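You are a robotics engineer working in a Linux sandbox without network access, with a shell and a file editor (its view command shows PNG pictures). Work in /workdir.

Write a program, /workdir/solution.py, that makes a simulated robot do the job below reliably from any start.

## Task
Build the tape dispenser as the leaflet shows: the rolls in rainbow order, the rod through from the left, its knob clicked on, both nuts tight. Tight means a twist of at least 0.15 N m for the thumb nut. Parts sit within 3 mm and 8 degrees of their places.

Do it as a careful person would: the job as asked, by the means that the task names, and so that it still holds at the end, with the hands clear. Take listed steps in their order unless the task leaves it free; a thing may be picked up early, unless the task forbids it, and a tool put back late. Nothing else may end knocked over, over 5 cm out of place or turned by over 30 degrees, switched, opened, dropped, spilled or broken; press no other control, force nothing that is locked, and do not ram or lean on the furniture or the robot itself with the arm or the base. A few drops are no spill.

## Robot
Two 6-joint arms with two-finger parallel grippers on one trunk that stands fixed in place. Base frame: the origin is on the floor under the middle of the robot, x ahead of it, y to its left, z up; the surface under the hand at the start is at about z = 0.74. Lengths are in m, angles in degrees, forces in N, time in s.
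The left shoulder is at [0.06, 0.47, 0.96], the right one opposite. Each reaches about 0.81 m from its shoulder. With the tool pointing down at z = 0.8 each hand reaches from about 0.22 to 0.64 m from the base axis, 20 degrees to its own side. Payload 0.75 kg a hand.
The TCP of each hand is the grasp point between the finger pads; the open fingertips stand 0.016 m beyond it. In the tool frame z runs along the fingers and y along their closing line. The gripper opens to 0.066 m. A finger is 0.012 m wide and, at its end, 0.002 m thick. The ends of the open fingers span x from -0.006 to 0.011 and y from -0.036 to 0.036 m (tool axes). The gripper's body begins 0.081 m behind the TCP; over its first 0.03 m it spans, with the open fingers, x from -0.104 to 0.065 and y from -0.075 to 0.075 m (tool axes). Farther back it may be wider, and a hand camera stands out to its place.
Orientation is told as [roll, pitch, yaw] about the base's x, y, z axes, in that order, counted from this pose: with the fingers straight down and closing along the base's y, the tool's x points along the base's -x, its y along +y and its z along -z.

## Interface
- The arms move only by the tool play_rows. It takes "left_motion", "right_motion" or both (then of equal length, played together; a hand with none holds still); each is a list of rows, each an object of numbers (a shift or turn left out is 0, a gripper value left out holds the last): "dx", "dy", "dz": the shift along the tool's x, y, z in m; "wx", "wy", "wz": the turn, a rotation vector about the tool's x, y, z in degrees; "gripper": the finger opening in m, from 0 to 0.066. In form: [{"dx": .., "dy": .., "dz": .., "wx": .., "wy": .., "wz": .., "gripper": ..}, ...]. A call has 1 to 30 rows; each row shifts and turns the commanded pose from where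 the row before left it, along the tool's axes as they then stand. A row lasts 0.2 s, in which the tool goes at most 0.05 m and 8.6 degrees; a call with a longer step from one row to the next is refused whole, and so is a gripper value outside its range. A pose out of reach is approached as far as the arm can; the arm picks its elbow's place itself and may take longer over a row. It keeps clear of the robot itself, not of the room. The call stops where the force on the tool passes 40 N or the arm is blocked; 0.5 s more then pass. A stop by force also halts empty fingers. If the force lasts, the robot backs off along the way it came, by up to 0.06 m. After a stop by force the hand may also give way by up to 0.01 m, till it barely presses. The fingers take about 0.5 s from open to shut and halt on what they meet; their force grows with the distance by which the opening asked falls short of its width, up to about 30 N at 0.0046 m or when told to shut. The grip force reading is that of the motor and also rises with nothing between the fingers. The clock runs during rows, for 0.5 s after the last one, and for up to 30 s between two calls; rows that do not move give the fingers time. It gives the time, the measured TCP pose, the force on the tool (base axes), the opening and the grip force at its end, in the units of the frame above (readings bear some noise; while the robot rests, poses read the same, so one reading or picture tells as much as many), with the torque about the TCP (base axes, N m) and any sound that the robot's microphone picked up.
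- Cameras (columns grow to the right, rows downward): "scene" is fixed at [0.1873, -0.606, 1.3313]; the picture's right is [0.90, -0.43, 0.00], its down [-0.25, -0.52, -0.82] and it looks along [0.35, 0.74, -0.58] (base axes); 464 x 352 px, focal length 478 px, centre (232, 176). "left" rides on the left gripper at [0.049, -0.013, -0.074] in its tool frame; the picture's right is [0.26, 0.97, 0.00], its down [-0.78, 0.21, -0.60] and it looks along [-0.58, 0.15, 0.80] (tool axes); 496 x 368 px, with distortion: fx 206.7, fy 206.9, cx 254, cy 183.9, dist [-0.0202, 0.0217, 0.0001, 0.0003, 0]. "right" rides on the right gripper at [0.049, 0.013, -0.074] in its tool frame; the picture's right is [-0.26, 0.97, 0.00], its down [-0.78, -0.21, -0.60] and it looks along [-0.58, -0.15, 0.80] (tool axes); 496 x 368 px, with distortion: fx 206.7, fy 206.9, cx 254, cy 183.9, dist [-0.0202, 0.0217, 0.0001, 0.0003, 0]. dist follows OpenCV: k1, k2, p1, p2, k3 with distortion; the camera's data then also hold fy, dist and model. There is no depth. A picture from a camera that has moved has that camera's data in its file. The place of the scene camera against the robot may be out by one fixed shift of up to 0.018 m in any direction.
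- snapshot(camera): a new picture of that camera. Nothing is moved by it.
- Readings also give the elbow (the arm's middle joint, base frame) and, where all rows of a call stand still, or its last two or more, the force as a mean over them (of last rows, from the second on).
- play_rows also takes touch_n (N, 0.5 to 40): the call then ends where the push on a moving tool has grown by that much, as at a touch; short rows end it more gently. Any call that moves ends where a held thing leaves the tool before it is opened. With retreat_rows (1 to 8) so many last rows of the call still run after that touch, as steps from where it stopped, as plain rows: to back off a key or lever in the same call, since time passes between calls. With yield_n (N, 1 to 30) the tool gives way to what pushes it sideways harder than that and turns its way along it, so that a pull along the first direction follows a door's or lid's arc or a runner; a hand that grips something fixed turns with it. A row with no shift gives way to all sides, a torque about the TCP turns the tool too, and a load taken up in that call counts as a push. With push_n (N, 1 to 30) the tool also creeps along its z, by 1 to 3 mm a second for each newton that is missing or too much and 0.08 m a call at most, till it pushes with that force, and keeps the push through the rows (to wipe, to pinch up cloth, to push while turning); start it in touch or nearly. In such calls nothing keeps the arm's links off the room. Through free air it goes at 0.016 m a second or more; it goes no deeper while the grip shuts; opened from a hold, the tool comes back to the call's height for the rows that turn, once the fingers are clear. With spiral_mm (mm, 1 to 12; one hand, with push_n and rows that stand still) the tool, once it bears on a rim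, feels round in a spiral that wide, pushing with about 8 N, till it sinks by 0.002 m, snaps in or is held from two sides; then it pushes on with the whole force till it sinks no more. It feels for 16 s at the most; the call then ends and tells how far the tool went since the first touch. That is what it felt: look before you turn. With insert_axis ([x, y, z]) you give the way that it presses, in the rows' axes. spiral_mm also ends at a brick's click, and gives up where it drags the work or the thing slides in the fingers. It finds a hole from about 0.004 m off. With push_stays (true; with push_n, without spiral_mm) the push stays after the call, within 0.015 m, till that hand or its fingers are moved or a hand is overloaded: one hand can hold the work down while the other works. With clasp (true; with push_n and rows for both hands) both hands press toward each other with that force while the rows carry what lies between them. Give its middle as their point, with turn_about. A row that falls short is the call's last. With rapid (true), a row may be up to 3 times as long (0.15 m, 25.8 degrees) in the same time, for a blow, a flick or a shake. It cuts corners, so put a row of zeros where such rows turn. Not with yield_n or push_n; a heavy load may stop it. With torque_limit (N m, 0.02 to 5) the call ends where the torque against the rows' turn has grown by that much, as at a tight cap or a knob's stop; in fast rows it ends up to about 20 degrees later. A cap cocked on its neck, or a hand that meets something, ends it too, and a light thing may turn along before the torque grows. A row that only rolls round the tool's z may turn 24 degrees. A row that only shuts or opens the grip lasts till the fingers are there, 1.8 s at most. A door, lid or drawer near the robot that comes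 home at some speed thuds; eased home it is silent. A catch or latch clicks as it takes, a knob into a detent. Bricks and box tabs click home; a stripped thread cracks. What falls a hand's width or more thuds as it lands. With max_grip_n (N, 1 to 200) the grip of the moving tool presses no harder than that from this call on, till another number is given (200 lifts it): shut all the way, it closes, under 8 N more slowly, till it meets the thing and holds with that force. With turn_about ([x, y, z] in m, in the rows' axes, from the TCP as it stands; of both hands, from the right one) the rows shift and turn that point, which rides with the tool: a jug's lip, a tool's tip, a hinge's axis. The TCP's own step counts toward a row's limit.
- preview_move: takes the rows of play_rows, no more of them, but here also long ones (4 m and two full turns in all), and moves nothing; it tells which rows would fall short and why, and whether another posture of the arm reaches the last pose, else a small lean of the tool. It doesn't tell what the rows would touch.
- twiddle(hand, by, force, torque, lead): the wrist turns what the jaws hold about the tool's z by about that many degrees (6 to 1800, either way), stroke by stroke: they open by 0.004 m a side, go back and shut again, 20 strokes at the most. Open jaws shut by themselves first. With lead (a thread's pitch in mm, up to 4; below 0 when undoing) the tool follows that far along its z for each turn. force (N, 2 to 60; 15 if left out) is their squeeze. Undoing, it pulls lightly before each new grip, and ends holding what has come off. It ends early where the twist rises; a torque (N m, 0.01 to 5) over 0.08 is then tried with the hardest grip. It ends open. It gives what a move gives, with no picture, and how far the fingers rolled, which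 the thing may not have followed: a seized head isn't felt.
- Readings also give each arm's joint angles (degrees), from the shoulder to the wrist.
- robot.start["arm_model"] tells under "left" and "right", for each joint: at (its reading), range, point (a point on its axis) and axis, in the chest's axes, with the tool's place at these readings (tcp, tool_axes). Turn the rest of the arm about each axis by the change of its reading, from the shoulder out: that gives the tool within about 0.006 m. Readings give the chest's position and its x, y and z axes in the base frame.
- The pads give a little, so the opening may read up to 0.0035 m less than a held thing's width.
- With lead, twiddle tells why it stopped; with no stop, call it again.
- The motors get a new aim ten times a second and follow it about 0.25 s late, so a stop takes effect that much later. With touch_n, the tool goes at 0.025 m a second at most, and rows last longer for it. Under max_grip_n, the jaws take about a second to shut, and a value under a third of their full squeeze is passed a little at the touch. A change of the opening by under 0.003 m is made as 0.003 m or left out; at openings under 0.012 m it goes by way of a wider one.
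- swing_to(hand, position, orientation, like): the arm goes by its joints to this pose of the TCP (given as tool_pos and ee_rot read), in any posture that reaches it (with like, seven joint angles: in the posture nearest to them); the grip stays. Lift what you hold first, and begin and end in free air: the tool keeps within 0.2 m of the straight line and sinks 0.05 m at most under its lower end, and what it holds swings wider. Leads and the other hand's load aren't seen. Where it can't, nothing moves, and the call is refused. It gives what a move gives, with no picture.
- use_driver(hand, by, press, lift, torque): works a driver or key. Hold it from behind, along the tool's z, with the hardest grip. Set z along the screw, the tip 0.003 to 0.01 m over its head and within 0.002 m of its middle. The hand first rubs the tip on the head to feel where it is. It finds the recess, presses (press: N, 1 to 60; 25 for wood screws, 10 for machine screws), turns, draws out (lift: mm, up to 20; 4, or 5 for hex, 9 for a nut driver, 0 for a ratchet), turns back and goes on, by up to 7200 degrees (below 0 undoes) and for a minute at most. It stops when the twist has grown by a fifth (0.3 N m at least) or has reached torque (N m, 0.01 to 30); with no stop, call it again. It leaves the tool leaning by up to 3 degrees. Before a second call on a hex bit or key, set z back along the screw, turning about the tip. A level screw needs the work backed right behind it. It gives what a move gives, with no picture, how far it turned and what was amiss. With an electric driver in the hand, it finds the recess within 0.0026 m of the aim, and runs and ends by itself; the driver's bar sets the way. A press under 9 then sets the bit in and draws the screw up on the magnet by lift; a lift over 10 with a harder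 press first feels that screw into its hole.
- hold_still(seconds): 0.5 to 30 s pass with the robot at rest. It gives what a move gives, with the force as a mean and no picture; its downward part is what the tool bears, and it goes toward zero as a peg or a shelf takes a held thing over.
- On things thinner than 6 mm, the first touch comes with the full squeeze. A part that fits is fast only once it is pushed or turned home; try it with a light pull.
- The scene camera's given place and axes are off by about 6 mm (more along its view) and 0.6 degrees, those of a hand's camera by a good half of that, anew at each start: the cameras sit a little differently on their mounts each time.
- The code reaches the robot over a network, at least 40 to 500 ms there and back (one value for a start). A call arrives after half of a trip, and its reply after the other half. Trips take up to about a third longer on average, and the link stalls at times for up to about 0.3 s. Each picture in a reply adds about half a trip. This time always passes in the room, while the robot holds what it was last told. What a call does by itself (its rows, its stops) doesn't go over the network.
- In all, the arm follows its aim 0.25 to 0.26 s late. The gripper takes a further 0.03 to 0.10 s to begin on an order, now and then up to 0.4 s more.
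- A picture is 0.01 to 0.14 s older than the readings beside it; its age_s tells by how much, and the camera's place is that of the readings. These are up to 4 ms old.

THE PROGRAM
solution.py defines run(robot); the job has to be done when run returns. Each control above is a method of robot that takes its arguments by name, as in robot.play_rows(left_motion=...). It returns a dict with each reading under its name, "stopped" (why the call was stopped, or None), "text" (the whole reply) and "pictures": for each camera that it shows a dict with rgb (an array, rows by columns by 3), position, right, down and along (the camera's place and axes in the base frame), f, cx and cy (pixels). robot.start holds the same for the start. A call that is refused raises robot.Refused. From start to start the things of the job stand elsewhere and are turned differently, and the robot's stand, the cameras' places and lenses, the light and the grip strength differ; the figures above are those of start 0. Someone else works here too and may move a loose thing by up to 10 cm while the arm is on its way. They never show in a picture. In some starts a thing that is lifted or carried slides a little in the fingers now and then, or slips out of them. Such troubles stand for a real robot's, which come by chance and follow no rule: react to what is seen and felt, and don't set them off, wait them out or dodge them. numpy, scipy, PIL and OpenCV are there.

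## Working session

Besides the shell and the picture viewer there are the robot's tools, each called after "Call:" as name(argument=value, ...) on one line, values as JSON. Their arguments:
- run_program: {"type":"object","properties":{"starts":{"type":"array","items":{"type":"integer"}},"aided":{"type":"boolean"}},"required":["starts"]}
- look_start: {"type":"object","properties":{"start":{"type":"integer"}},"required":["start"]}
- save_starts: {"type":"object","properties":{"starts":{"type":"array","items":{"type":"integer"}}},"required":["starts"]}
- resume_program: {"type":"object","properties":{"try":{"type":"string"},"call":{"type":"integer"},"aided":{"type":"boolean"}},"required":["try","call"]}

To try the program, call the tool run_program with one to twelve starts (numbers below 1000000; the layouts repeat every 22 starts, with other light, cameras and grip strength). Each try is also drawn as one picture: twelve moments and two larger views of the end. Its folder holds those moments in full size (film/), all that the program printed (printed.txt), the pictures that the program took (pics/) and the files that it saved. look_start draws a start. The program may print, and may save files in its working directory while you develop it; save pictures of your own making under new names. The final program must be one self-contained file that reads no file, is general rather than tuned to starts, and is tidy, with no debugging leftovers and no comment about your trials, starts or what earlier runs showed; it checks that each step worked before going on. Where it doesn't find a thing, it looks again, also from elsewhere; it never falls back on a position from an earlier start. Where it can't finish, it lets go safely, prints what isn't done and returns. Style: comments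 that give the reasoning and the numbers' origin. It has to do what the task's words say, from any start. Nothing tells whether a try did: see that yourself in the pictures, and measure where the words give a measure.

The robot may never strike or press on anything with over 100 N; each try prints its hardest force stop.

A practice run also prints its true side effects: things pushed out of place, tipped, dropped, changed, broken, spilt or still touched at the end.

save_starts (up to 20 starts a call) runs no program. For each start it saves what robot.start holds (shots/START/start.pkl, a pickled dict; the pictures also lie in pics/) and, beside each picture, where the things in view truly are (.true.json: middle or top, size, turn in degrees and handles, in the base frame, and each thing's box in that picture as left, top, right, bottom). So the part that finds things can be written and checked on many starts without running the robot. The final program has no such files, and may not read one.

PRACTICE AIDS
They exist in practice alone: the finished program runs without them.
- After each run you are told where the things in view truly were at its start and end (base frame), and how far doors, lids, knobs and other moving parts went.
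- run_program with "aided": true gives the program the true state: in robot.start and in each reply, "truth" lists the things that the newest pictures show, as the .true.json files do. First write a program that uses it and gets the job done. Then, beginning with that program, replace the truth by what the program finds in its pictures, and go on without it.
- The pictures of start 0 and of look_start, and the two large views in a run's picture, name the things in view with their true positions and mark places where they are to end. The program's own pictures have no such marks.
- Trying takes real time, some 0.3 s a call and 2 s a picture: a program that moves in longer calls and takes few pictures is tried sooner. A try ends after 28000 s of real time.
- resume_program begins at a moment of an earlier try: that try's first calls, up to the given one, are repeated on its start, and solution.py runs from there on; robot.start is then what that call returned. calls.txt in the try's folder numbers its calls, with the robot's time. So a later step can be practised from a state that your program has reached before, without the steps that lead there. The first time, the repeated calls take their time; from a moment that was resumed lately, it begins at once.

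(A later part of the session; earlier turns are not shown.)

```bash
cd /workdir && cat src/30_vision.py
```

```text
# ---------------------------------------------------------------------------- pictures

EDGE_BINS = 8  # directions told apart when edges are looked up


class Picture:
    """A picture from a hand's camera, with the arms' readings at its time."""

    def __init__(self, data, arm, arms):
        self.rgb, self.arm = data["rgb"], arm
        self.focal = np.array([data["f"], data["fy"]])
        self.centre = np.array([data["cx"], data["cy"]]) - 0.5
        self.lens = np.array(data["dist"], float)
        self.size = np.array(self.rgb.shape[1::-1])
        self.joints = {each: each.joints for each in arms}
        self.widths = {each: each.width for each in arms}
        self.joints[arm] = arm.inverse(camera_pose(data) @ inv(arm.read_mount))
        self.aim(EYE)

    def aim(self, jitter):
        """Place the camera by the latest estimate of the arm's errors, and a small error of this picture alone."""
        self.jitter = jitter
        self.pose = self.arm.pose_at(self.joints[self.arm]) @ self.arm.mount @ jitter

    def pixels(self, local):
        """Pixels of points given in the camera's own axes; what lies behind it lands far outside."""
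        flat = local[..., :2] / np.maximum(local[..., 2:], 1e-6)
        x, y = flat[..., 0], flat[..., 1]
        r2 = np.minimum(x * x + y * y, 4.0)
        k1, k2, p1, p2, k3 = self.lens
        gain = 1 + r2 * (k1 + r2 * (k2 + r2 * k3)) + 2 * np.clip(p1 * y + p2 * x, -0.1, 0.1)
        return np.stack([x * gain + p2 * r2, y * gain + p1 * r2], -1) * self.focal + self.centre

    def project(self, points):
        return self.pixels((points - self.pose[:3, 3]) @ self.pose[:3, :3])

    def rays(self, pixels):
        """Unit sight lines in the camera's own axes."""
        scaled = ((np.asarray(pixels, float) - self.centre) / self.focal).reshape(-1, 1, 2)
        flat = cv2.undistortPoints(scaled, np.eye(3), self.lens)[:, 0]
        return unit(np.c_[flat, np.ones(len(flat))])

    def inside(self, pixels, margin=3):
        return ((pixels > margin) & (pixels < self.size - 1 - margin)).all(-1)

    def cover(self, solids, grow):
        """Mask of what the given (shape, pose) pairs cover, grown by some pixels."""
        mask = np.zeros(self.rgb.shape[:2], np.uint8)
        for shape, pose in solids:
            for hull in shape.hulls:
                local = carry(inv(self.pose) @ pose, hull.points)
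                local = local[local[:, 2] > 0.004]
                if len(local) > 2:
                    outline = cv2.convexHull(np.clip(self.pixels(local), -4000, 4000).round().astype(np.int32))
                    cv2.fillConvexPoly(mask, outline, 1)
        return cv2.dilate(mask, np.ones((2 * grow + 1,) * 2, np.uint8)) > 0

    def robot_solids(self):
        """What of the robot can stand in this picture; a hand's camera sees only its fingers."""
        return [(BEAM, EYE)] + [solid for arm, joints in self.joints.items()
                                for solid in arm.solids(joints, self.widths[arm])[:2 if arm is self.arm else 4]]

    @cached_property
    def hidden(self):
        """Mask of the robot and of the picture's border, where nothing is known."""
        mask = self.cover(self.robot_solids(), 4)
        mask[[0, -1]] = mask[:, [0, -1]] = True
        return mask

    @cached_property
    def glare(self):
        return cv2.erode(self.rgb[..., 1], np.ones((3, 3))) > 242

    def index(self, pixels):
        """Rows and columns of the nearest pixels; what lies outside gets the border."""
        nearest = np.clip(pixels + 0.5, 0, self.size - 1).astype(np.int32)
        return nearest[..., 1], nearest[..., 0]

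    def tints(self):
        """Colours as complex numbers: the angle is the hue, the size is the saturation."""
        rgb = cv2.GaussianBlur(self.rgb, (0, 0), 0.8).astype(np.float32)
        return rgb @ np.exp(2j * np.pi / 3 * np.arange(3)).astype(np.complex64) / (rgb.mean(2) + 5)

    @cached_property
    def features(self):
        """Brightness and two colour differences, scaled so that a faint edge is about 1 a pixel.

        Colour counts more than brightness, as shadows and highlights hardly change it.
        """
        rgb = self.rgb.astype(np.float32)
        red, green, blue = cv2.split(rgb / (rgb.mean(2, keepdims=True) + 25))
        bright = rgb.mean(2) / (np.percentile(rgb[::8, ::8], 75) + 20)
        colours = cv2.GaussianBlur(cv2.merge([red - blue, 1.3 * green - 0.65 * (red + blue)]), (0, 0), 0.6)
        return np.dstack([bright, colours]).astype(np.float32) * 28

    @cached_property
    def edge_distance(self):
        """For each edge direction, every pixel's distance (in quarter pixels) to such an edge; 255 if hidden."""
        smooth = cv2.GaussianBlur(self.features, (0, 0), 0.6)
        dx, dy = (cv2.Scharr(smooth, cv2.CV_32F, *order) / 32 for order in ((1, 0), (0, 1)))
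        along, across = dot(dx, dx) - dot(dy, dy), 2 * dot(dx, dy)
        strength, angle = np.hypot(along, across) ** 0.5, np.arctan2(across, along) / 2
        edges = cv2.Canny(*((100 * strength * part(angle)).astype(np.int16) for part in (np.cos, np.sin)),
                          60, 110, L2gradient=True) > 0
        maps = []
        for k in range(EDGE_BINS):
            like = edges & ~self.hidden & (np.cos(2 * (angle - k * np.pi / EDGE_BINS)) > 0.72)
            distance = cv2.distanceTransform((~like).astype(np.uint8), cv2.DIST_L2, 3)
            maps.append(np.where(self.hidden, 255, np.minimum(distance, 63) * 4).astype(np.uint8))
        return np.array(maps)


def sample(image, pixels):
    """Values of an image at a two-dimensional array of pixels."""
    return cv2.remap(image, pixels.astype(np.float32), None, cv2.INTER_LINEAR, borderMode=cv2.BORDER_REPLICATE)


def edges_across(features, pixels, normals, dark, reach):
    """Offsets (in pixels, along each normal) and strengths of the three clearest edges within reach."""
    steps = np.arange(-reach - 1.5, reach + 1.6, 0.5)
    line = pixels[:, None] + steps[:, None] * normals[:, None]
    sideways = (normals[:, ::-1] * (1, -1))[:, None]
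    profile = sum(sample(features, line + k * sideways) for k in (-1.2, 0, 1.2)) / 3
    slope = (profile[:, 3:] - profile[:, :-3]) / 1.5
    strength = np.where(dark[:, None] & (slope[..., 0] < 0), 0, norm(slope))
    before, here, after = strength[:, :-2], strength[:, 1:-1], strength[:, 2:]
    peak = np.where((here > before) & (here >= after) & (here > 0.6), here, 0)
    offset = steps[2:-3] + 0.25 + 0.25 * (before - after) / np.minimum(before - 2 * here + after, -1e-6)
    best = np.argsort(-peak, 1)[:, :3]
    peak, offset = np.take_along_axis(peak, best, 1), np.take_along_axis(offset, best, 1)
    return np.where(peak > 0.2 * peak[:, :1], offset, 99.0), peak


class Thing:
    """A rigid thing. Its pose is kept relative to what carries it: a thing, an arm, or the room."""

    def __init__(self, kind, first_column):
        self.kind = self.name = kind
        self.shape = SHAPES[kind]
        self.local, self.parent = EYE, None
        self.number = None  # a roll's place in the rainbow
        self.columns = slice(first_column, first_column + 6)

    def pose_in(self, picture=None):
        if isinstance(self.parent, Arm):
            return self.parent.pose_at(picture.joints[self.parent] if picture else self.parent.joints) @ self.local
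        return self.parent.pose_in(picture) @ self.local if self.parent else self.local

    pose = property(pose_in)


class World:
    """The arms' errors and the poses of all things, as one Gaussian estimate that pictures refine."""

    def __init__(self, start):
        self.arms = [Arm(name, start) for name in ("left", "right")]
        self.kit = [Thing(kind, 36 + 6 * k) for k, kind in enumerate(KIT)]
        self.things = []  # those whose place is known
        self.random = np.random.default_rng(0)
        self.mat = {}  # its colour in each camera
        self.clutter = None
        # 18 numbers for each arm, as large as the robot's description says: joint offsets, camera mount, footing.
        arm = np.r_[np.array([0.6, 0.6, 0.6, 2, 2, 3]) * DEG, spread(3, 0.35), spread(4, 0.3)]
        self.covariance = np.diag(np.r_[arm, arm, np.ones(6 * len(KIT))] ** 2)

    def save(self):
        return ([(arm.offsets, arm.mount, arm.root) for arm in self.arms], self.covariance.copy(),
                [(thing.local, thing.parent) for thing in self.kit], self.things)

    def restore(self, saved, pictures=()):
        errors, covariance, places, self.things = saved
        self.covariance = covariance.copy()
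        for arm, each in zip(self.arms, errors):
            arm.offsets, arm.mount, arm.root = each
        for thing, each in zip(self.kit, places):
            thing.local, thing.parent = each
        for picture in pictures:
            picture.aim(EYE)

    def set(self, thing, pose, doubt, parent=None):
        """Put a thing into the estimate, with what rides on it, and forget where it was."""
        self.things = [each for each in self.kit if each in self.things or thing in (each, each.parent)]
        thing.local, thing.parent = (inv(parent.pose) @ pose if parent else pose), parent
        self.covariance[thing.columns] = self.covariance[:, thing.columns] = 0
        self.loosen(thing, doubt)

    def loosen(self, thing, doubt):
        """Allow for a thing having moved; the doubt's columns are the twists that are to be expected."""
        self.covariance[thing.columns, thing.columns] += doubt @ doubt.T

    def forget(self, thing):
        """Take a thing out of the estimate; its pose stays as the last known one."""
        self.things = [other for other in self.things if thing not in (other, other.parent)]
        thing.local, thing.parent = thing.pose, None

    def load(self, arm):
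        """The thing in a hand, or None."""
        return next((thing for thing in self.things if thing.parent is arm), None)

    def all(self, *kinds):
        return [thing for thing in self.things if thing.kind in kinds]

    def step(self, change, pictures):
        """Apply a small change of all numbers; each picture's own jitter follows the lasting ones."""
        for arm, part in zip(self.arms, change[:36].reshape(2, 3, 6)):
            arm.offsets = arm.offsets + part[0] / DEG
            arm.mount = arm.mount @ screw(part[1])
            arm.root = arm.root @ shift(arm.shoulder) @ screw(part[2]) @ shift(-arm.shoulder)
        for thing in self.things:
            thing.local = thing.local @ screw(change[thing.columns])
        for picture, part in zip(pictures, change[len(self.covariance):].reshape(-1, 6)):
            picture.aim(picture.jitter @ screw(part))

    def tool_rates(self, arm, joints, size):
        """How a hand moves in the room with each number of the estimate."""
        rates, first = np.zeros((6, size)), 18 * self.arms.index(arm)
        moved = arm.pose_at(joints + 0.01 * np.eye(6)) @ inv(arm.pose_at(joints))
        rates[:, first:first + 6] = np.c_[moved[:, :3, 3], moved[:, (2, 0, 1), (1, 2, 0)]].T / (0.01 * DEG)
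        rates[:, first + 12:first + 18] = adjoint(arm.root @ shift(arm.shoulder))
        return rates

    def camera_rates(self, picture, size):
        rates, first = self.tool_rates(picture.arm, picture.joints[picture.arm], size), 18 * self.arms.index(picture.arm) + 6
        rates[:, first:first + 6] = adjoint(picture.pose)
        return rates

    def thing_rates(self, thing, picture, size):
        if thing is None:
            return np.zeros((6, size))
        if isinstance(thing, Arm):
            return self.tool_rates(thing, picture.joints[thing], size)
        rates = self.thing_rates(thing.parent, picture, size)
        rates[:, thing.columns] = adjoint(thing.pose_in(picture))
        return rates

    def tie(self, pictures):
        """Find the arms' and cameras' errors roughly, from any spots that two pictures share.

        The two sight lines to one spot have to meet. This needs no knowledge of the things, and
        brings all pictures close enough together for edges to be matched.
        """
        sift, spots = cv2.SIFT_create(500, contrastThreshold=0.02), []
        for picture in pictures:
            clear = ~picture.cover(picture.robot_solids(), 8)
            keys, looks = sift.detectAndCompute(cv2.cvtColor(picture.rgb, cv2.COLOR_RGB2GRAY), clear.astype(np.uint8))
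            spots.append((picture.rays([key.pt for key in keys]), np.sqrt(looks)) if len(keys) > 5 else None)
        which, rays = [], []
        for i, j in itertools.combinations([k for k, found in enumerate(spots) if found], 2):
            for best, second in cv2.BFMatcher().knnMatch(spots[i][1], spots[j][1], 2):
                if best.distance < 0.72 * second.distance:
                    which.append((i, j))
                    rays.append((spots[i][0][best.queryIdx], spots[j][0][best.trainIdx]))
        which, rays = np.array(which), np.array(rays)
        size = len(self.covariance)
        prior, total = inv(self.covariance), np.zeros(size)
        for tolerance in np.geomspace(0.06, 0.003, 14):  # radians; 0.005 is a pixel
            poses = np.array([picture.pose for picture in pictures])[which]
            eyes, sights = poses[..., :3, 3], dot(poses[..., :3, :3], rays[:, :, None])
            normal, apart = np.cross(sights[:, 0], sights[:, 1]), eyes[:, 1] - eyes[:, 0]
            depths = dot(np.cross(apart[:, None], sights[:, ::-1]), normal[:, None]) / (dot(normal, normal)[:, None] + 1e-12)
            spot = (eyes + depths[..., None] * sights).mean(1)
            across = unit(normal) / np.maximum(norm(depths), 0.05)[:, None]
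            miss = dot(apart, across)
            weight = ((depths.min(1) > 0.06) & (depths.max(1) < 2) & (spot[:, 2] > TABLE - 0.01 - 2 * tolerance)
                      & (norm(normal) > 0.1)) / (1 + (miss / tolerance) ** 2) ** 2 / max(tolerance, 0.008) ** 2
            rates = np.array([self.camera_rates(picture, size) for picture in pictures])
            lever = np.c_[across, np.cross(spot, across)]
            slope = np.einsum("ni,nij->nj", lever, rates[which[:, 1]] - rates[which[:, 0]])
            change = -np.linalg.solve(prior + (slope.T * weight) @ slope, prior @ total + slope.T @ (weight * miss))
            total += change
            self.step(np.r_[change, np.zeros(6 * len(pictures))], pictures)

    def visible(self, picture, things):
        """For each thing: the rows of its edge samples that the picture should show, with places and tangents."""
        eye, found = picture.pose[:3, 3], []
        for thing in things:
            pose = thing.pose_in(picture)
            places, tangents, seen = thing.shape.facing((inv(pose) @ picture.pose)[:3, 3])
            places, tangents = carry(pose, places), tangents @ pose[:3, :3].T
            pixels = picture.project(places)
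            seen &= picture.inside(pixels) & ~picture.glare[picture.index(pixels)]
            seen &= np.abs(dot(tangents, unit(places - eye))) < 0.95
            found.append((np.flatnonzero(seen), places[seen], tangents[seen]))
        places = np.vstack([each[1] for each in found])
        sights, hidden = unit(places - eye), np.zeros(len(places), bool)
        # Things are shrunk so that they do not hide their own edges; the robot's rough outline is grown.
        solids = [(thing.shape, thing.pose_in(picture), -0.8 * MM) for thing in self.things]
        for shape, pose, grow in solids + [(*solid, 1.0 * MM) for solid in picture.robot_solids()]:
            back = inv(pose)
            for hull in shape.hulls:
                towards = pose[:3, :3] @ hull.centre + pose[:3, 3] - eye
                near = np.flatnonzero(~hidden & (towards @ towards - (sights @ towards) ** 2 < hull.radius ** 2))
                if len(near):
                    hidden[near] = hull.blocks((back @ picture.pose)[:3, 3], carry(back, places[near]), grow)
        parts = np.split(~hidden, np.cumsum([len(each[0]) for each in found])[:-1])
        return [tuple(column[keep] for column in each) for each, keep in zip(found, parts)]

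    def match(self, picture, things, reach):
        """For each thing in view: its edge samples (own axes), their pixels and normals, and edges near them."""
        out = []
        for thing, (rows, places, tangents) in zip(things, self.visible(picture, things)):
            if len(rows) >= 4:
                pixels = picture.project(places)
                along = unit(picture.project(places + 0.1 * MM * tangents) - pixels)
                normals = along[:, ::-1] * (-1, 1)
                offsets, strengths = edges_across(picture.features, pixels, normals, thing.shape.edges[rows, 13] > 0, reach)
                out.append((thing, carry(inv(thing.pose_in(picture)), places), pixels, normals, offsets, strengths))
        return out

    def adjust(self, pictures, things, reach=5.0):
        """Pull the estimate onto the things' edges in the pictures, which lie within reach (pixels).

        Returns for each thing the share of its visible edge samples that found an edge, and their number.
        """
        lasting = len(self.covariance)
        size = lasting + 6 * len(pictures)
        # Readings are steady to 0.1 mm, and the arm gives a little as friction loads it.
        prior = block_diag(inv(self.covariance), np.diag(np.tile(spread(0.15, 0.05), len(pictures)) ** -2.0))
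        total, support = np.zeros(size), {}
        for picture in pictures:
            picture.aim(EYE)
        for window, tolerances in ((reach, np.geomspace(reach * 0.7, 1.2, 4)), (2.5, (1.2, 0.9, 0.8))):
            matches = []
            for k, picture in enumerate(pictures):
                camera = self.camera_rates(picture, size)
                camera[:, lasting + 6 * k:lasting + 6 * k + 6] = adjoint(picture.pose)
                matches += [(picture, self.thing_rates(found[0], picture, size) - camera, *found)
                            for found in self.match(picture, things, window)]
            for tolerance in tolerances:
                information, pull = prior.copy(), prior @ total
                support = {thing: np.zeros(2) for thing in things}
                for picture, rates, thing, local, pixels, normals, offsets, strengths in matches:
                    places = carry(thing.pose_in(picture), local)
                    moved = dot(picture.project(places + 0.01 * MM * np.eye(4, 3)[:, None]) - pixels, normals)
                    gradient = (moved[:3] - moved[3]).T / (0.01 * MM)
                    misses = moved[3][:, None] - offsets
                    weights = strengths / (strengths + 1.5) / (1 + (misses / tolerance) ** 2) ** 2
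                    miss = np.take_along_axis(misses, weights.argmax(1)[:, None], 1)[:, 0]
                    # Neighbouring samples err alike, so each counts as if it were off by 1.3 pixels.
                    weight = weights.max(1) / max(1.3, tolerance) ** 2
                    lever = np.c_[gradient, np.cross(places, gradient)]
                    used = np.flatnonzero(rates.any(0))
                    slope = lever @ rates[:, used]
                    information[np.ix_(used, used)] += (slope.T * weight) @ slope
                    pull[used] += slope.T @ (weight * miss)
                    support[thing] += (np.abs(miss) < np.maximum(1, 0.6 * MM * norm(gradient))).sum(), len(miss)
                change = -np.linalg.solve(information, pull)
                total += change
                self.step(change, pictures)
        covariance = inv(information)[:lasting, :lasting]
        self.covariance = (covariance + covariance.T) / 2
        return {thing: (hits / max(count, 1), int(count)) for thing, (hits, count) in support.items()}
```

```bash
cd /workdir && cat src/45_find.py src/47_station.py
```

```text
# ---------------------------------------------------------------------------- finding things

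# The air over the table, in cells of 4 mm at some heights (mm).
CELL = 4 * MM
GRID = np.moveaxis(np.mgrid[0.16:0.84:CELL, -0.52:0.52:CELL], 0, -1)
LEVELS = np.array([2, 6, 10, 15, 21, 28, 36, 46, 58, 72, 86, 100])
LEVEL_OF = np.abs(np.arange(101)[:, None] - LEVELS).argmin(1)
HUES = np.exp(1j * np.radians([0, 27, 55, 130, 215, 275]))  # of the rainbow's colours


def cell_of(points):
    cells = np.clip((points[..., :2] - GRID[0, 0]) / CELL + 0.5, 0, np.subtract(GRID.shape[:2], 1)).astype(np.int32)
    return cells[..., 0], cells[..., 1]


def disc(radius):
    return cv2.getStructuringElement(cv2.MORPH_ELLIPSE, (2 * radius + 1,) * 2)


def middle(tints):
    return complex(np.median(np.real(tints)), np.median(np.imag(tints)))


def tops_of(things):
    """The height (mm) of these things over each cell."""
    tops = np.zeros(GRID.shape[:2], np.float32)
    for thing in things:
        for hull in [] if isinstance(thing.parent, Arm) else thing.shape.hulls:
            corners = carry(thing.pose, hull.corners)
            outline = cv2.convexHull(np.stack(cell_of(corners)[::-1], -1))
            tops = np.maximum(tops, cv2.fillConvexPoly(0 * tops, outline, (corners[:, 2].max() - TABLE) / MM))
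    return tops


def mismatch(shape, poses, pictures, samples, cap):
    """For each pose: how far its edges lie from like edges in the pictures, as a share of the cap (pixels)."""
    rows = np.unique(np.linspace(0, len(shape.edges) - 1, samples).astype(int))
    # A pose that is hardly seen must not win, so each starts with a few poor samples.
    total, count = np.full(len(poses), 0.3 * len(rows)), np.full(len(poses), 0.4 * len(rows))
    for picture in pictures:
        between = inv(picture.pose) @ poses
        shown = np.flatnonzero(picture.inside(picture.pixels(between[:, :3, 3]), -10))
        for near in np.array_split(shown, len(shown) // 1500 + 1):
            turned = np.swapaxes(between[near, :3, :3], 1, 2)
            places, tangents, seen = shape.facing(-dot(turned, between[near, None, :3, 3]), rows)
            places, tangents = carry(between[near], places), tangents @ turned
            along = tangents[..., :2] * places[..., 2:] - places[..., :2] * tangents[..., 2:]
            bins = np.rint(np.arctan2(along[..., 0], -along[..., 1]) / np.pi * EDGE_BINS).astype(int) % EDGE_BINS
            distance = picture.edge_distance[(bins, *picture.index(picture.pixels(places)))]
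            seen &= distance < 255
            total[near] += (np.minimum(distance / (4 * cap), 1) * seen).sum(1)
            count[near] += seen.sum(1)
    return total / count


def apart(kind, poses, pose):
    """How far (m) each of the poses leaves a thing's corners from where one pose has them, its symmetry aside."""
    corners = np.vstack([hull.corners for hull in SHAPES[kind].hulls])
    return KDTree(carry(pose, corners)).query(carry(poses, corners[::3]))[0].max(-1)


def convincing(thing):
    """The share of edge samples that a true pose finds at least; a wrong one finds about half by chance.

    A rack is found before its load, which hides many of its edges.
    """
    return 0.52 if thing.kind in CARRIERS[1:] else 0.7


class Clutter:
    """How high the things that are not part of the kit stand, at the most."""

    def __init__(self, heights):
        self.heights = heights.astype(np.float32)
        self.distances = cv2.distanceTransform((heights == 0).astype(np.uint8), cv2.DIST_L2, 3) * CELL

    def height(self, points):
        heights = self.heights[cell_of(points)]
        return np.where(heights > 0, TABLE + heights * MM, 0)

    def distance(self, points):
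        return self.distances[cell_of(points)]


class Search:
    """Finds things anywhere in a set of pictures that were taken while nothing moved."""

    def __init__(self, world, pictures):
        self.world, self.pictures = world, pictures
        self.seen = self.full = None

    def mat_tint(self, arm):
        """The commonest colour that a camera sees on the middle of the table."""
        if arm not in self.world.mat:
            spots = np.insert(GRID[30:110:4, 65:195:4].reshape(-1, 2), 2, TABLE, 1)
            tints = np.concatenate([np.where(picture.hidden, np.nan, picture.tints())[picture.index(picture.project(spots))]
                                    for picture in self.pictures if picture.arm is arm])
            tints = tints[~np.isnan(tints)]
            self.world.mat[arm] = max(tints[::len(tints) // 200 + 1], key=lambda tint: (np.abs(tints - tint) < 0.09).sum())
        return self.world.mat[arm]

    def background(self, picture):
        """Mask of the bare mat, and of the bare wood of the base and the racks."""
        tints, bright = picture.tints(), picture.rgb.mean(2)
        relative = tints / self.mat_tint(picture.arm)
        mask = (np.abs(relative.real - 1.12) < 0.58) & (np.abs(relative.imag) < 0.22)
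        parts = picture.cover([(thing.shape, thing.pose_in(picture)) for thing in self.world.things if thing.kind not in CARRIERS], 1)
        for carrier in self.world.all(*CARRIERS):
            bare = picture.cover([(carrier.shape, carrier.pose)], 0) & ~parts & ~picture.hidden
            if bare.any():
                mask |= bare & (np.abs(tints - middle(tints[bare])) < 0.16) & (bright > 0.55 * np.median(bright[bare]))
        return mask

    def carve(self):
        """A cell is empty if the background shows through it; full is the belief, from 0 to 1, that it is not."""
        seen, empty = np.zeros((2, len(LEVELS), *GRID.shape[:2]), np.float32)
        for picture in self.pictures:
            told = ~picture.hidden & (picture.rgb[..., 2] < 250)
            background = self.background(picture) & told
            for k, level in enumerate(LEVELS):
                index = picture.index(picture.project(np.insert(GRID, 2, TABLE + level * MM, 2)))
                seen[k] += told[index]
                empty[k] += background[index]
        self.seen = seen[0] >= 2
        self.full = np.clip(1 - 2.5 * empty / (seen + 0.1), 0, 1)
        self.full[:2] = self.full[:3].max(0)  # the sides of metal parts mirror the mat

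    def clutter(self):
        """What fills cells and is no known thing."""
        heights = np.r_[0, LEVELS + 4][np.cumprod(self.full > 0.6, 0).sum(0)].astype(np.float32)
        heights[(cv2.dilate(tops_of(self.world.things), disc(2)) > 0) | (heights < 8)] = 0
        # Specks are dropped; gaps are closed where a spot of the mat's colour has carved into something.
        return Clutter(cv2.morphologyEx(cv2.morphologyEx(heights, cv2.MORPH_OPEN, disc(3)), cv2.MORPH_CLOSE, disc(4)))

    def guesses(self, kind, turns, count, piled, near):
        """The likeliest poses for a thing that lies, turned in one of the given ways, on the table or piled on known things."""
        tops = tops_of(self.world.things)
        unknown = self.full * (LEVELS[:, None, None] > cv2.dilate(tops, disc(1)))
        # Leaflets and other mats are wider than any thing of the kit; only near a lost thing are they searched.
        allowed = cv2.morphologyEx(unknown[0], cv2.MORPH_OPEN, disc(19 if kind in CARRIERS else 9)) < 0.5
        if near is not None:
            allowed = (allowed | piled) & (norm(GRID - near[:2]) < 0.14)
        wanted = self.seen & allowed & (cv2.morphologyEx(unknown[:8 if piled else 2].max(0), cv2.MORPH_CLOSE, disc(5)) > 0.3)
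        stride = 2 if kind in LONG else 1
        cells = np.argwhere(wanted[::stride, ::stride]) * stride
        tops, unknown = np.pad(cv2.erode(tops, disc(1)) * piled, 40), np.pad(unknown * allowed, ((0,), (40,), (40,)))
        strides, shape = np.array([tops.shape[1], 1]), SHAPES[kind]
        some = self.world.random.permutation(len(shape.inset(0)))[:40]
        places, layers, best = ((cells + 40) @ strides)[:, None], np.array([shape.inset(by)[some] for by in (0, 3, -8)]), []
        for turned in turns:
            points = carry(turned, layers)
            under, inside, outside = places + (np.rint(points[..., :2] / CELL).astype(int) @ strides)[:, None]
            rise = (tops.take(under) - points[0, :, 2] / MM).max(1)
            levels = tops.size * LEVEL_OF.take((rise[:, None] + points[1:, None, :, 2] / MM).astype(int), mode="clip")
            score = (2 * unknown.take(inside + levels[0]) - unknown.take(outside + levels[1])).mean(1)
            keep = np.argsort(-score)[:10 * count // len(turns)]
            best.append((score[keep], shift(np.c_[GRID[tuple(cells[keep].T)], TABLE + rise[keep] * MM]) @ turned))
        scores, poses = (np.concatenate(each) for each in zip(*best))
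        # No single spot may take up all guesses: each further one there counts a little less.
        spots = np.rint(poses[:, :2, 3] / 0.03) @ (100, 1)
        order = np.lexsort((-scores, spots))
        scores[order] -= 5 * (np.arange(len(order)) - np.searchsorted(spots[order], spots[order])) / count
        return poses[np.argsort(-scores)[:count]]

    def refine(self, kind, poses, doubt, others):
        """The few poses, unlike each other and inside none of the others, that fit best after a random walk downhill."""
        shape = SHAPES[kind]

        def fittest(poses, costs, count):
            poses, chosen = poses[np.argsort(costs)[:30 * count]], []
            for other in others:
                cores = carry(inv(other.pose) @ poses, shape.inset(6)[::3])
                poses = poses[np.min([hull.distance(cores).min(1) for hull in other.shape.hulls], 0) > -1 * MM]
            while len(poses) and len(chosen) < count:
                chosen.append(poses[0])
                poses = poses[apart(kind, poses, poses[0]) > 7 * MM]
            return np.reshape(chosen, (-1, 4, 4))

        poses = fittest(poses, mismatch(shape, poses, self.pictures, 30, 7), 12)
        for size in np.geomspace(0.9, 0.2, 8):
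            steps = self.world.random.normal(size=(len(poses), 24, 6)) @ doubt.T * size
            steps[:, 0] = 0
            tried = poses[:, None] @ screw(steps)
            costs = mismatch(shape, tried.reshape(-1, 4, 4), self.pictures, 80, 2 + 3 * size).reshape(-1, 24)
            poses, costs = tried[np.arange(len(poses)), costs.argmin(1)], costs.min(1)
        return fittest(poses, costs, 3)

    def views_of(self, pose, count):
        """The pictures that show a place largest."""
        spots = carry(pose, np.outer((-0.02, 0, 0.02), X))
        return sorted(self.pictures, key=lambda picture: norm(picture.pose[:3, 3] - spots[1])
                      + picture.hidden[picture.index(picture.project(spots))].mean())[:count]

    def accept(self, thing, poses, doubt, parent=None, better=0.0, samples=None):
        """Take the pose whose edges the pictures bear out best, if they do so well enough."""
        world, saved, best = self.world, self.world.save(), (max(better, convincing(thing)), None)
        for pose in poses:
            pictures = self.views_of(pose, 20 if thing.kind in CARRIERS else 8)
            world.set(thing, pose, doubt, parent)
            share, count = world.adjust(pictures, [thing])[thing]
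            trace_try(thing, pose, share, count)
            if count >= (samples or len(thing.shape.edges)) and share > best[0]:
                best = share, world.save()
            world.restore(saved, pictures)
        world.restore(best[1] or saved, self.pictures)
        return best[1] is not None

    def find(self, thing, near=None):
        """Look in the free seats first, then for the thing lying plainly, then for it leaning on something."""
        world, kind = self.world, thing.kind
        seats = free_seats(world, kind)
        if seats:
            costs = mismatch(thing.shape, np.array([seat.pose for seat in seats]), self.pictures, 200, 4)
            if any(self.accept(thing, [seats[k].pose], ANYHOW / 2, seats[k].carrier) for k in np.argsort(costs)[:2]):
                return True
        doubt = ON_TABLE if kind in CARRIERS else ANYHOW
        return any(self.accept(thing, self.refine(kind, self.guesses(kind, *way, near), doubt, world.things), doubt)
                   for way in ((turns_of(kind), 1000, False), (turns_of(kind, world.random), 12000, True)))

    def track(self, thing):
        """Follow a thing that may have moved a little. False if it is not there, None if it is out of sight."""
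        world, saved, pose, doubt = self.world, self.world.save(), thing.pose, play_of(thing)
        world.loosen(thing, doubt)
        share, count = world.adjust(self.views_of(pose, 10), [thing], 6)[thing]
        trace_track(self, thing, pose, share, count)
        if count >= 12 and share < convincing(thing) + 0.1:
            poses = self.refine(thing.kind, pose @ screw(world.random.normal(size=(1500, 6)) @ doubt.T * 4), doubt, [])
            if self.accept(thing, poses, doubt, thing.parent, share + 0.04, 0.7 * count):
                trace_track(self, thing, pose, 9, 0)
                return True
        if count < 12 or share < convincing(thing) - 0.1:
            world.restore(saved, self.pictures)
            return None if count < 12 else False
        return True

    def take_stock(self):
        """Check each known thing and search for the others: the carriers first, as their bare wood shows up the parts."""
        world, arms_before = self.world, self.world.covariance[:36, :36].copy()
        for group in (world.kit[:len(CARRIERS)], world.kit[len(CARRIERS):]):
            for thing in group:
                if thing in world.things and thing.parent not in world.arms and self.track(thing) is False:
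                    world.forget(thing)
            self.carve()
            for near in (False, True):
                for thing in group:
                    if thing not in world.things and not (near and thing.local is EYE):
                        self.find(thing, thing.pose[:3, 3] if near else None)
        # The search has used each picture many times over, so the estimate is made once more from its old doubts.
        for thing in world.things:
            world.set(thing, thing.pose, play_of(thing), thing.parent)
        world.covariance = block_diag(arms_before, *(world.covariance[thing.columns, thing.columns] for thing in world.kit))
        world.adjust(self.pictures, world.things, 3)
        world.clutter = self.clutter()
        rolls = world.all("roll")
        hues = np.array([HUES[roll.number] if roll.parent in world.arms else self.hue_of(roll) for roll in rolls])
        for k, number in zip(*linear_sum_assignment(np.abs(hues[:, None] - HUES) ** 2)):
            rolls[k].number, rolls[k].name = number, RAINBOW[number] + " roll"

    def hue_of(self, roll):
        """The hue of a roll's tape, as a complex number of size 1."""
        normals = turn(X, SPINS)[:, :3, 2] @ roll.pose[:3, :3].T
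        spots, tints = roll.pose[:3, 3] + 21 * MM * normals, []
        for picture in self.views_of(roll.pose, 10):
            index = picture.index(picture.project(spots))
            facing = (dot(normals, unit(picture.pose[:3, 3] - spots)) > 0.3) & (normals[:, 2] > normals[:, 2].max() - 0.4)
            tints.extend(picture.tints()[index][facing & ~picture.hidden[index]])
        return np.exp(1j * np.angle(middle(tints))) if tints else 0


def turns_of(kind, random=None):
    """A thing's plain ways to lie, at every yaw; with a random source, leaning ones."""
    turns = combine(turn(Z, np.arange(0, 360, 4 if kind in LONG else 10)), RESTS[kind])
    turns[:, :3, 3] = 0
    if random and kind not in CARRIERS:
        leans = random.normal(size=(700, 6)) * spread(0, (8, 8, 2) if kind in LONG else (25, 25, 5))
        return screw(leans) @ turns[random.integers(len(turns), size=len(leans))]
    chosen = []
    while len(turns):
        chosen.append(turns[0])
        turns = turns[angle_between(turns[:, None], combine(turns[0], SYMMETRY[kind])).min(1) > 1]
    return np.array(chosen)
# ---------------------------------------------------------------------------- where to build

class Station:
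    """Chooses where the base is to stand, and the way to slide it there.

    The rod needs 0.2 m of free run before one end and the knob a hand at the other, so the base
    can seldom stay as it lies. Its poses are a grid of 10 mm and 10 degrees through the present one.
    """

    STEP = np.array([0.01, 0.01, 10])

    def __init__(self, planner):
        self.planner, self.world, self.arms = planner, planner.world, planner.arms
        self.base = self.world.all("base")[0]
        pose = self.base.pose
        here = np.r_[pose[:2, 3], np.degrees(np.arctan2(pose[1, 0], pose[0, 0]))]
        low, high = (np.rint((np.r_[corner, here[2]] - here) / self.STEP).astype(int) for corner in ((0.24, -0.3), (0.54, 0.16)))
        low, high = np.minimum(low, (0, 0, -24)), np.maximum(high, (0, 0, 24))
        self.numbers = np.arange(np.prod(high - low + 1), dtype=np.int32).reshape(high - low + 1)
        self.places = here + (np.indices(self.numbers.shape).reshape(3, -1).T + low) * self.STEP
        self.start = self.numbers[tuple(-low)]
        others = Clutter(tops_of([thing for thing in self.world.things if self.base not in (thing, thing.parent)]))
        outline = np.unique(self.base.shape.hulls[0].points * (1, 1, 0), axis=0)
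        self.room, self.margin = np.zeros((2, len(self.places)))
        for part in np.array_split(self.numbers.ravel(), 40):
            points = carry(self.poses(self.places[part]), outline)
            self.room[part], self.margin[part] = (each.distance(points).min(1) / MM for each in (others, self.world.clutter))
            self.room[part] = np.minimum(self.room[part], points[..., 0].min(1) / MM - BEAM_X + 15)

    @staticmethod
    def poses(places):
        return shift(np.insert(places[:, :2], 2, TABLE, 1)) @ turn(Z, places[:, 2])

    def ways(self):
        """The cost of sliding the base to each pose, and the pose that comes before it on the way."""
        toll = 1 + (np.maximum(22 - self.room, 0) / 5) ** 2 + (np.maximum(12 - self.margin, 0) / 4) ** 2
        toll[self.room < min(self.room[self.start], 7)] = UNABLE
        for part in np.array_split(np.flatnonzero(toll < UNABLE), 8):
            toll[part] += np.min([self.planner.rough(arm, "base", EYE, self.poses(self.places[part])).min(1) for arm in self.arms], 0)
        links = []
        for step in list(itertools.product((-1, 0, 1), repeat=3))[:13]:
            a, b = (self.numbers[tuple(slice(k * side > 0, -1 if k * side < 0 else None) for k in step)].ravel() for side in (1, -1))
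            free = toll[a] + toll[b] < UNABLE
            links.append(((toll[a] + toll[b])[free] / 2 * norm(np.array(step) * (1, 1, 1.5)), a[free], b[free]))
        costs, a, b = (np.concatenate(each) for each in zip(*links))
        return csgraph.dijkstra(csr_matrix((costs, (a, b)), (len(toll),) * 2), False, self.start, True)

    @cached_property
    def takes(self):
        """The cost of each grasp on each part as it lies now."""
        return {(arm, thing): np.minimum(self.planner.handling(arm, thing, thing.pose, PLAY)[0], 30)
                for arm in self.arms for thing in self.world.things if thing.kind not in CARRIERS}

    def effort(self, bases):
        """A rough cost of all the work with the base in each of these poses."""
        world, planner, takes = self.world, self.planner, self.takes

        def puts(kind, local):
            return {arm: planner.rough(arm, kind, local, bases) + GRASPS[kind].costs for arm in self.arms}

        def fitting(thing, put, detour=DETOUR + 2):
            take = min(takes[arm, thing].min() for arm in self.arms)
            return np.min([np.minimum((takes[arm, thing] + put[arm]).min(1), take + detour + put[arm].min(1)) for arm in put], 0)

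        def handover(put):
            return sum(each.min(-1) for each in put.values())

        total = sum(fitting(roll, puts("roll", SEATS["roll", "base"][roll.number])) for roll in world.all("roll"))
        total += sum(fitting(bar, puts("bar", SEATS["bar", "base"][0])) for bar in world.all("bar"))
        for kind in PLATES:
            plates = sorted(world.all(kind), key=lambda plate: plate.pose[1, 3])
            slots = [puts(kind, local) for local in SEATS[kind, "base"]]
            shared = min((sum(takes[arm, plate].min() for arm in self.arms) for plate in plates), default=UNABLE)
            detour = DETOUR + np.minimum(shared, np.min([handover(slot) for slot in slots], 0))
            total += np.min([sum(fitting(*pair, detour) for pair in zip(plates[::way], slots)) for way in (1, -1)], 0)
        # The rod and the knob are pressed together between the two hands.
        home, out = (puts("rod", SEATS["rod", "base"][0] @ mm(x)) for x in (0, -200))
        knob = puts("knob", SEATS["knob", "base"][0])
        total += np.min([fitting(world.all("rod")[0], {first: 2 * home[first] + out[first]})
                         + fitting(world.all("knob")[0], {second: 2 * knob[second]})
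                         for first, second in itertools.permutations(self.arms)], 0)
        for wrists in np.swapaxes(carry(bases, SEATS["nut", "base"][:, :3, 3] + (HAND + FINGERTIP * MM) * Z), 0, 1):
            total += 3 * np.min([stretch_cost(*arm.reach(carry(inv(arm.root), wrists))[1:]) for arm in self.arms], 0)
        # The rod passes over the racks, which are empty by then.
        heights = np.maximum(tops_of(world.all("rest", "bar", "knob")), world.clutter.heights)
        run = carry(bases, mm(np.r_[-310:-100:15, 100:150:15], AXIS_Y)[:, :3, 3])
        return total + (np.maximum(40 - Clutter(heights * (heights > 18)).distance(run).min(1) / MM, 0) / 5) ** 2

    def best_way(self, goal=None):
        """Poses along the way to the best place, or to the given one."""
        costs, before = self.ways()
        able = np.flatnonzero(np.isfinite(costs))
        if goal is None:
            able = able[(self.room[able] > 10) & (self.margin[able] > 4)]
            able = np.r_[self.start, self.world.random.permutation(able)[:6000]]
            effort = np.concatenate([self.effort(self.poses(self.places[part])) for part in np.array_split(able, len(able) // 800 + 1)])
            scores = effort + costs[able] / 50 + (np.maximum(25 - self.room[able], 0) / 8) ** 2 + DETOUR * (able != self.start)
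            trace("station", self.places[able[scores.argmin()]], "effort", effort[scores.argmin()], "way", costs[able[scores.argmin()]])
        else:
            poses = self.poses(self.places[able])
            scores = norm(poses[:, :3, 3] - goal[:3, 3]) / MM + angle_between(poses, goal) + costs[able] / 1000
        way = [able[scores.argmin()]]
        while way[0] != self.start:
            way.insert(0, before[way[0]])
        return self.poses(gaussian_filter1d(np.repeat(self.places[[way[0], *way, way[-1]]], 3, 0), 3, 0, mode="nearest"))
```

```bash
cd /workdir && cat solution.py dev/lib.py dev/drive.py dev/rec.py ed.py o v m; ls runs tmp | head -150
```

```text
import sys; sys.path.insert(0,'/workdir/dev')
from drive import *
@guard
def run(robot):
    job=begin(robot)
    job.place_base(); save(job,'base')
    lib.ORDER[3:]=[]
    for _ in range(16):
        if not job.step(): break
        save(job)
"""Loads src/*.py into one namespace for offline work."""
import os
os.environ['OPENBLAS_NUM_THREADS']='1'
import glob,pickle,time,sys
JOB=None
def trace(*a): print(*(['#%d'%JOB.robot.n] if JOB else []),*a)
def trace_picture(rig,p):
    p.i=rig.robot.n; os.makedirs('looks',exist_ok=True); cv2.imwrite(f'looks/{p.i}.png',p.rgb[:,:,::-1])
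def trace_move(arm,before,path,commands,pull):
    with open('moves.pkl','ab') as f: pickle.dump((arm.name,before,path,commands,pull,arm.joints),f)
for _f in sorted(glob.glob('/workdir/src/*.py')): exec(compile(open(_f).read(),_f,'exec'))
np.set_printoptions(suppress=True,linewidth=200,precision=2,floatmode='fixed',sign=' ')
def load(run):
    s=int(run.split('start')[1]); start=pickle.load(open(f'/workdir/shots/{s}/start.pkl','rb'))
    W=World(start); P=[]
    for n,d in start['pictures'].items(): p=W.picture(n,d); p.i=0; P.append(p)
    for i,l in enumerate(pickle.load(open(f'/workdir/runs/{run}/log.pkl','rb'))):
        if l['name']=='snapshot':
            for a in W.arms: a.update(l['last'])
            for n,d in l['r']['pictures'].items(): p=W.picture(n,d); p.i=i+1; P.append(p)
    return W,P
KIND={'dispenser base':'base','plate holder':'plate rack','tape holder':'roll rack','rod rest':'rest','spotted tape roll':'roll','divider':'divider','end plate':'end plate','dispenser rod':'rod','rod knob':'knob','tear bar':'bar','thumb nut':'nut'}
def draw(W,p,things=None,s=3,box=None,robot=False,gam=0.75):
    p.aim(p.jitter); things=W.things if things is None else things
    im=((p.rgb[:,:,::-1]/255)**gam*255).astype('u1')
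    x0,y0,x1,y1=box or (0,0,496,368)
    im=cv2.warpAffine(im,np.array([[s,0,-s*x0+(s-1)/2],[0,s,-s*y0+(s-1)/2]],float),(int((x1-x0)*s),int((y1-y0)*s)),flags=cv2.INTER_CUBIC)
    def pts(P,c,r=1):
        for u in (p.project(P)-(x0,y0))*s+(s-1)/2:
            if abs(u).max()<4000: cv2.circle(im,tuple(np.round(u*16).astype(int)),int(r*16),c,-1,cv2.LINE_AA,4)
    if things:
        for r,P,t in W.visible(p,things): pts(P,(0,0,255),1 if s>1.6 else .5)
    if robot:
        for sh,pose in p.robot_solids():
            for h in sh.hulls: pts(carry(pose,h.points),(0,255,0),1.5)
    cv2.putText(im,str(getattr(p,'i','')),(5,20),0,0.7,(0,255,255),2)
    return im
def around(W,p,c,half,s,things=None,**k):
    p.aim(p.jitter); u=np.round(p.project(np.array(c))).astype(int); return draw(W,p,things,s,(u[0]-half,u[1]-half,u[0]+half,u[1]+half),**k)
def montage(ims,n,f):
    ims=list(ims)
    while len(ims)%n: ims.append(ims[0]*0)
    cv2.imwrite(f,np.vstack([np.hstack(ims[i:i+n]) for i in range(0,len(ims),n)]))
def tw(M): return twist_of(M)/spread(1,1)
def calib(W):
    for a in W.arms: print(a.name,a.offsets,'mount',tw(a.mount@inv(a.read_mount)),'root',tw(shift(-a.shoulder)@a.root@shift(a.shoulder)))
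def best_views(W,P,thing,n,local=(0,0,0),key=None):
    """pictures in which a local point of a thing is nearest and not hidden by the fingers"""
    c=carry(thing.pose,np.array([local])*MM)[0]; out=[]
    for p in P:
        p.aim(p.jitter); u=p.project(c)
        if p.inside(u,15) and not p.cover(p.robot_solids(),4)[int(u[1]),int(u[0])]: out.append((norm(p.pose[:3,3]-c)/p.focal[0],p))
    out.sort(key=lambda x:x[0]); return c,[p for d,p in out[:n]]
def zoomed(W,p,c,half_mm,size=330,**k):
    p.aim(p.jitter); d=(c-p.pose[:3,3])@p.pose[:3,2]; h=half_mm*MM/d*p.focal[0]; u=p.project(np.array(c))
    return cv2.resize(draw(W,p,k.pop('things',None),size/2/h,(u[0]-h,u[1]-h,u[0]+h,u[1]+h),**k),(size,size))
def calls(run):
    out=[]
    with open(f'/workdir/runs/{run}/log.pkl','rb') as f:
        while True:
            try: out.append(pickle.load(f))
            except Exception: return out
def jac(arm,q):
    M=arm.forward(q); D=arm.forward(q+.01*np.eye(6))
    return np.c_[D[:,:3,3]-M[:3,3],Rotation.from_matrix(D[:,:3,:3]@M[:3,:3].T).as_rotvec()].T/(.01*DEG)
def plan_view(W,tag='',s=2,extra=()):
    h=W.clutter.heights; im=cv2.applyColorMap(np.clip(h,0,255).astype('u1'),cv2.COLORMAP_JET); im[h==0]=30
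    im=cv2.resize(im[::-1,::-1],None,fx=s,fy=s,interpolation=cv2.INTER_NEAREST)
    col=dict(red=(0,0,255),orange=(0,140,255),yellow=(0,255,255),green=(0,200,0),blue=(255,120,0),violet=(255,0,170))
    for sh,pose,c in [(t.shape,t.pose,col.get(t.name.split()[0],(220,220,220))) for t in W.things]+list(extra):
        for hull in sh.hulls:
            u=(GRID[-1,-1]-carry(pose,hull.corners)[:,:2])[:,::-1]/CELL*s+s/2
            cv2.polylines(im,[cv2.convexHull((u*16).astype('i4'))],True,c,1,cv2.LINE_AA,4)
    cv2.putText(im,tag,(5,im.shape[0]-8),0,0.5,(255,255,255),1); return im
def trace_try(thing,pose,share,count):
    if os.environ.get('V'): print("   try", thing.name, pose[:3, 3] / MM, "%.2f" % share, count, tw(inv(pose) @ thing.pose))
def f1(v): return '['+' '.join('%.1f'%x for x in np.ravel(v))+']'
SEEN=[]
def trace_track(S,thing,pose,share,count):
    d=tw(inv(pose)@thing.pose)
    if len(S.pictures)<5: SEEN.append('%s %.2f/%d d%.1f,%.1f'%(thing.name[:7],share,count,norm(d[:3]),skew(thing.kind,pose,thing.pose)))
    if share<.6 or share>1 and len(S.pictures)>4: trace('   LOW',thing.name,'%.2f/%d'%(share,count),f1(d))
    if share<.6 and len(S.pictures)<5: dump_look(S.world,S.pictures,[thing],'low')
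def light(p):
    import copy
    p=copy.copy(p)
    for k in('features','edge_distance','hidden','glare'): p.__dict__.pop(k,None)
    return p
def dump_look(W,pictures,things,tag='look'):
    os.makedirs('looks',exist_ok=True); P=[light(p) for p in pictures]
    for p in P: p.rgb=None
    c=W.clutter; W.clutter=None
    pickle.dump((W,P,things),open(f'looks/{tag}{pictures[-1].i:04d}.pkl','wb')); W.clutter=c
def trace_look(job,pictures,things):
    trace('   see',''.join(p.arm.name[0] for p in pictures),' | '.join(SEEN)); SEEN.clear(); dump_look(job.world,pictures,things)
def get_look(run,n):
    d=sorted(glob.glob(f'/workdir/runs/*{run}'))[-1]; W,P,T=pickle.load(open(sorted(glob.glob(f'{d}/looks/*{int(n):04d}.pkl'))[0],'rb'))
    for p in P: p.rgb=cv2.imread(f'{d}/looks/{p.i}.png')[:,:,::-1].copy()
    return W,P,T
"""Dev driver: saves the job at each step and resumes from such a state."""
import lib
from lib import *
from rec import Rec
import traceback,resource
def save(job,tag=''):
    R=job.robot; job.robot=None; pickle.dump(job,open(f'state{R.n:04d}.pkl','wb')); job.robot=R
    trace('== STATE',tag,'t=%.0f cpu=%.0f mem=%d'%(R.last['time_s'],time.process_time(),resource.getrusage(0).ru_maxrss//1000))
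def begin(robot,resume=None):
    """resume: {start:(run,call)}"""
    sys.stdout=open('out.txt','w',buffering=1); R=Rec(robot); s=int(os.getcwd().split('start')[1].split('_')[0])
    if robot.start['time_s']>0:
        run,n=resume[s]; job=pickle.load(open(glob.glob(f'/workdir/runs/{run:03d}_start{s}*/state{n:04d}.pkl')[0],'rb')); job.robot=R; R.n=n
        lib.JOB=job
        for a in job.arms:
            q=a.joints; a.update(robot.start); trace('resumed',a.name,f1(a.joints-q))
    else:
        job=lib.JOB=Job(R)
        for a in job.arms: job.swing(a,PARK)
        job.survey(); save(job,'survey')
    job.s=s
    return job
def guard(f):
    def run(robot):
        try: f(robot)
        except Exception: traceback.print_exc(-3,file=sys.stdout); save(lib.JOB,'error')
    return run
"""Wraps the robot to log every call (dev only)."""
import pickle,time,sys,numpy as np
class Rec:
    def __init__(s,robot):
        s._r=robot; s.start=robot.start; s.Refused=robot.Refused; s.n=0; s.f=open('log.pkl','wb'); s.last=robot.start; s.truth=robot.start.get('truth',[])
        pickle.dump(dict(name='start',k={},r=robot.start),s.f)
    def __getattr__(s,name):
        def call(**k):
            r=getattr(s._r,name)(**k); s.n+=1
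            if 'left_tool_pos' in r: s.last=r
            if 'truth' in r: s.truth=r['truth']
            pickle.dump(dict(name=name,k=k,r={a:b for a,b in r.items() if a!='pictures'}),s.f); s.f.flush()
            extra={a:b for a,b in r.items() if not any(a.endswith(e) for e in ('tool_pos','ee_rot','force','torque','width','angles','elbow','position','axes','text','truth','pictures','time_s','z of','taken')) and b is not None}
            if extra: print(f'   #{s.n}',name,extra,flush=True)
            return r
        return call
def edit(f,*pairs):
    import glob
    f=glob.glob(f'/workdir/src/{f}*')[0] if '/' not in f else f
    s=open(f).read()
    for a,b in zip(pairs[::2],pairs[1::2]):
        if isinstance(a,tuple):
            i=s.index(a[0]); j=s.index(a[1],i+1) if a[1] else len(s); s=s[:i]+b+s[j:]
        else:
            assert a in s,'missing: '+a
            s=s.replace(a,b)
    open(f,'w').write(s)
#!/bin/bash
# prints out.txt of the latest run (optionally of start $1)
d=$(ls -d /workdir/runs/*_start${1:-*} | tail -1); echo $d; sed 's/  */ /g' $d/out.txt | cut -c1-${W:-220}
#!/usr/bin/env python3
# v run half_mm n... : overlays of looks -> tmp/a.png
import sys; sys.path.insert(0,'/workdir/dev')
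from lib import *
ims=[]; run=sys.argv[1]; h=float(sys.argv[2])
for n in sys.argv[3:]:
    if ':' in n: run,n=n.split(':')
    W,P,T=get_look('start'+run if '_' not in run else run,n)
    for p in P: ims.append(zoomed(W,p,T[-1].pose_in(p)[:3,3],h,380,things=T) if h else draw(W,p,T,1.25))
montage(ims,min(len(ims),4 if h else 3),'/workdir/tmp/a.png')
#!/usr/bin/env python3
# m cols scale x0,y0,x1,y1|- files... -> tmp/a.png
import sys,cv2,numpy as np
n=int(sys.argv[1]); s=float(sys.argv[2]); ims=[]
for f in sys.argv[4:]:
    im=cv2.imread(f)
    if sys.argv[3]!='-': x0,y0,x1,y1=map(int,sys.argv[3].split(',')); im=im[y0:y1,x0:x1]
    im=cv2.resize(im,None,fx=s,fy=s,interpolation=cv2.INTER_AREA if s<1 else cv2.INTER_CUBIC)
    if ims: im=cv2.resize(im,ims[0].shape[1::-1])
    cv2.putText(im,f.split('/')[-1][:-4],(4,im.shape[0]-6),0,.5,(0,255,255),1); ims.append(im)
while len(ims)%n: ims.append(ims[0]*0)
cv2.imwrite('/workdir/tmp/a.png',np.vstack([np.hstack(ims[i:i+n]) for i in range(0,len(ims),n)]))
runs:
003_start0
004_start0
004_start7
005_start0
005_start11
005_start21
005_start8
006_start0
006_start10
006_start7
007_start0
008_start0
009_start0
009_start11
009_start8
010_start0
010_start11
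010_start8
011_start0
011_start11
012_start1
012_start5
013_start0
013_start10
013_start11
013_start2
013_start3
013_start4
013_start6
013_start7
013_start8
013_start9
014_start12
014_start13
014_start14
014_start15
014_start16
014_start17
014_start18
014_start19
014_start20
014_start21
015_start16
015_start4
015_start9
016_start0
016_start1
016_start3

tmp:
004_start0.pkl
004_start7.pkl
a.png
a.py
b.png
b.py
c.py
d.py
d1.txt
d2.txt
e16.pkl
e4.pkl
e9.pkl
f.py
f0.pkl
f0.txt
f1.pkl
f1.txt
f10.pkl
f11.pkl
f12.pkl
f13.pkl
f14.pkl
f15.pkl
f16.pkl
f17.pkl
f18.pkl
f19.pkl
f2.pkl
f20.pkl
f21.pkl
f3.pkl
f4.pkl
f5.pkl
f6.pkl
f7.pkl
f8.pkl
f9.pkl
g.py
h.py
k.py
kp.py
m0.png
m1.png
m7.png
mask.py
mv.py
o1.txt
o2.txt
s.py
s2.py
sag.py
sag2.py
t.py
t0.pkl
t1.pkl
t10.pkl
t11.pkl
t12.pkl
t13.pkl
t14.pkl
t15.pkl
t16.pkl
t17.pkl
t18.pkl
t19.pkl
t2.pkl
t20.pkl
t21.pkl
t3.pkl
t4.pkl
t5.pkl
t6.pkl
t7.pkl
t8.pkl
t9.pkl
w0.pkl
w11.pkl
w21.pkl
w8.pkl
```

```bash
cd /workdir && W=170 ./o 0 | tail -75
```

```text
/workdir/runs/016_start0
#46 == STATE survey t=94 cpu=14 mem=225
#46 station [ 0.29 0.15 266.91] effort 12.636630601273431 way 61.24305472907277
#46 slide right 117 138
#48 see r base 1.00/314 d0.4,0.0
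#52 grip base [0.2 0.1 0.9 0.0 -0.1 -0.1] width 34.3 of 35
#61 see r base 1.00/314 d1.1,0.4
#61 rests base [0.4 1.0 0.0 -0.0 0.0 -0.4]
#61 slide left 27 27
#65 see l base 0.96/310 d1.1,0.0
#69 grip base [0.1 -0.2 1.0 0.0 -0.1 0.0] width 34.3 of 35
#74 see l base 0.97/306 d0.8,0.3
#74 rests base [0.8 -0.1 0.0 -0.0 0.0 -0.3]
#74 == STATE base t=194 cpu=22 mem=226
#74 fetch orange roll left 0.0 lean 0 to base [-39.0 24.0 31.0]
#76 see l roll ra 0.83/86 d0.2,0.1 | orange 0.96/26 d0.7,0.3
#79 grip orange roll [-0.6 -0.6 -0.5 0.3 -0.2 -0.0] width 14.2 of 15
#85 LOW base 0.40/721 [-0.1 0.3 0.0 0.0 -0.0 0.0]
Traceback (most recent call last):
 File "/workdir/src/60_job.py", line 54, in seat_roll
 eyes = self.present(roll, seat, mm(z=48), [(0, 0, -15), (0, 0, 20), (0, 0, 48)])
 File "/workdir/src/55_handle.py", line 152, in present
 self.look(eyes, seat.carrier, thing)
 ~~~~~~~~~^^^^^^^^^^^^^^^^^^^^^^^^^^^
 File "/workdir/src/55_handle.py", line 75, in look
 raise Trouble(f"the {thing.name} is not seen where it was expected")
lib.Trouble: the base is not seen where it was expected
#85 == STATE error t=221 cpu=23 mem=226
```

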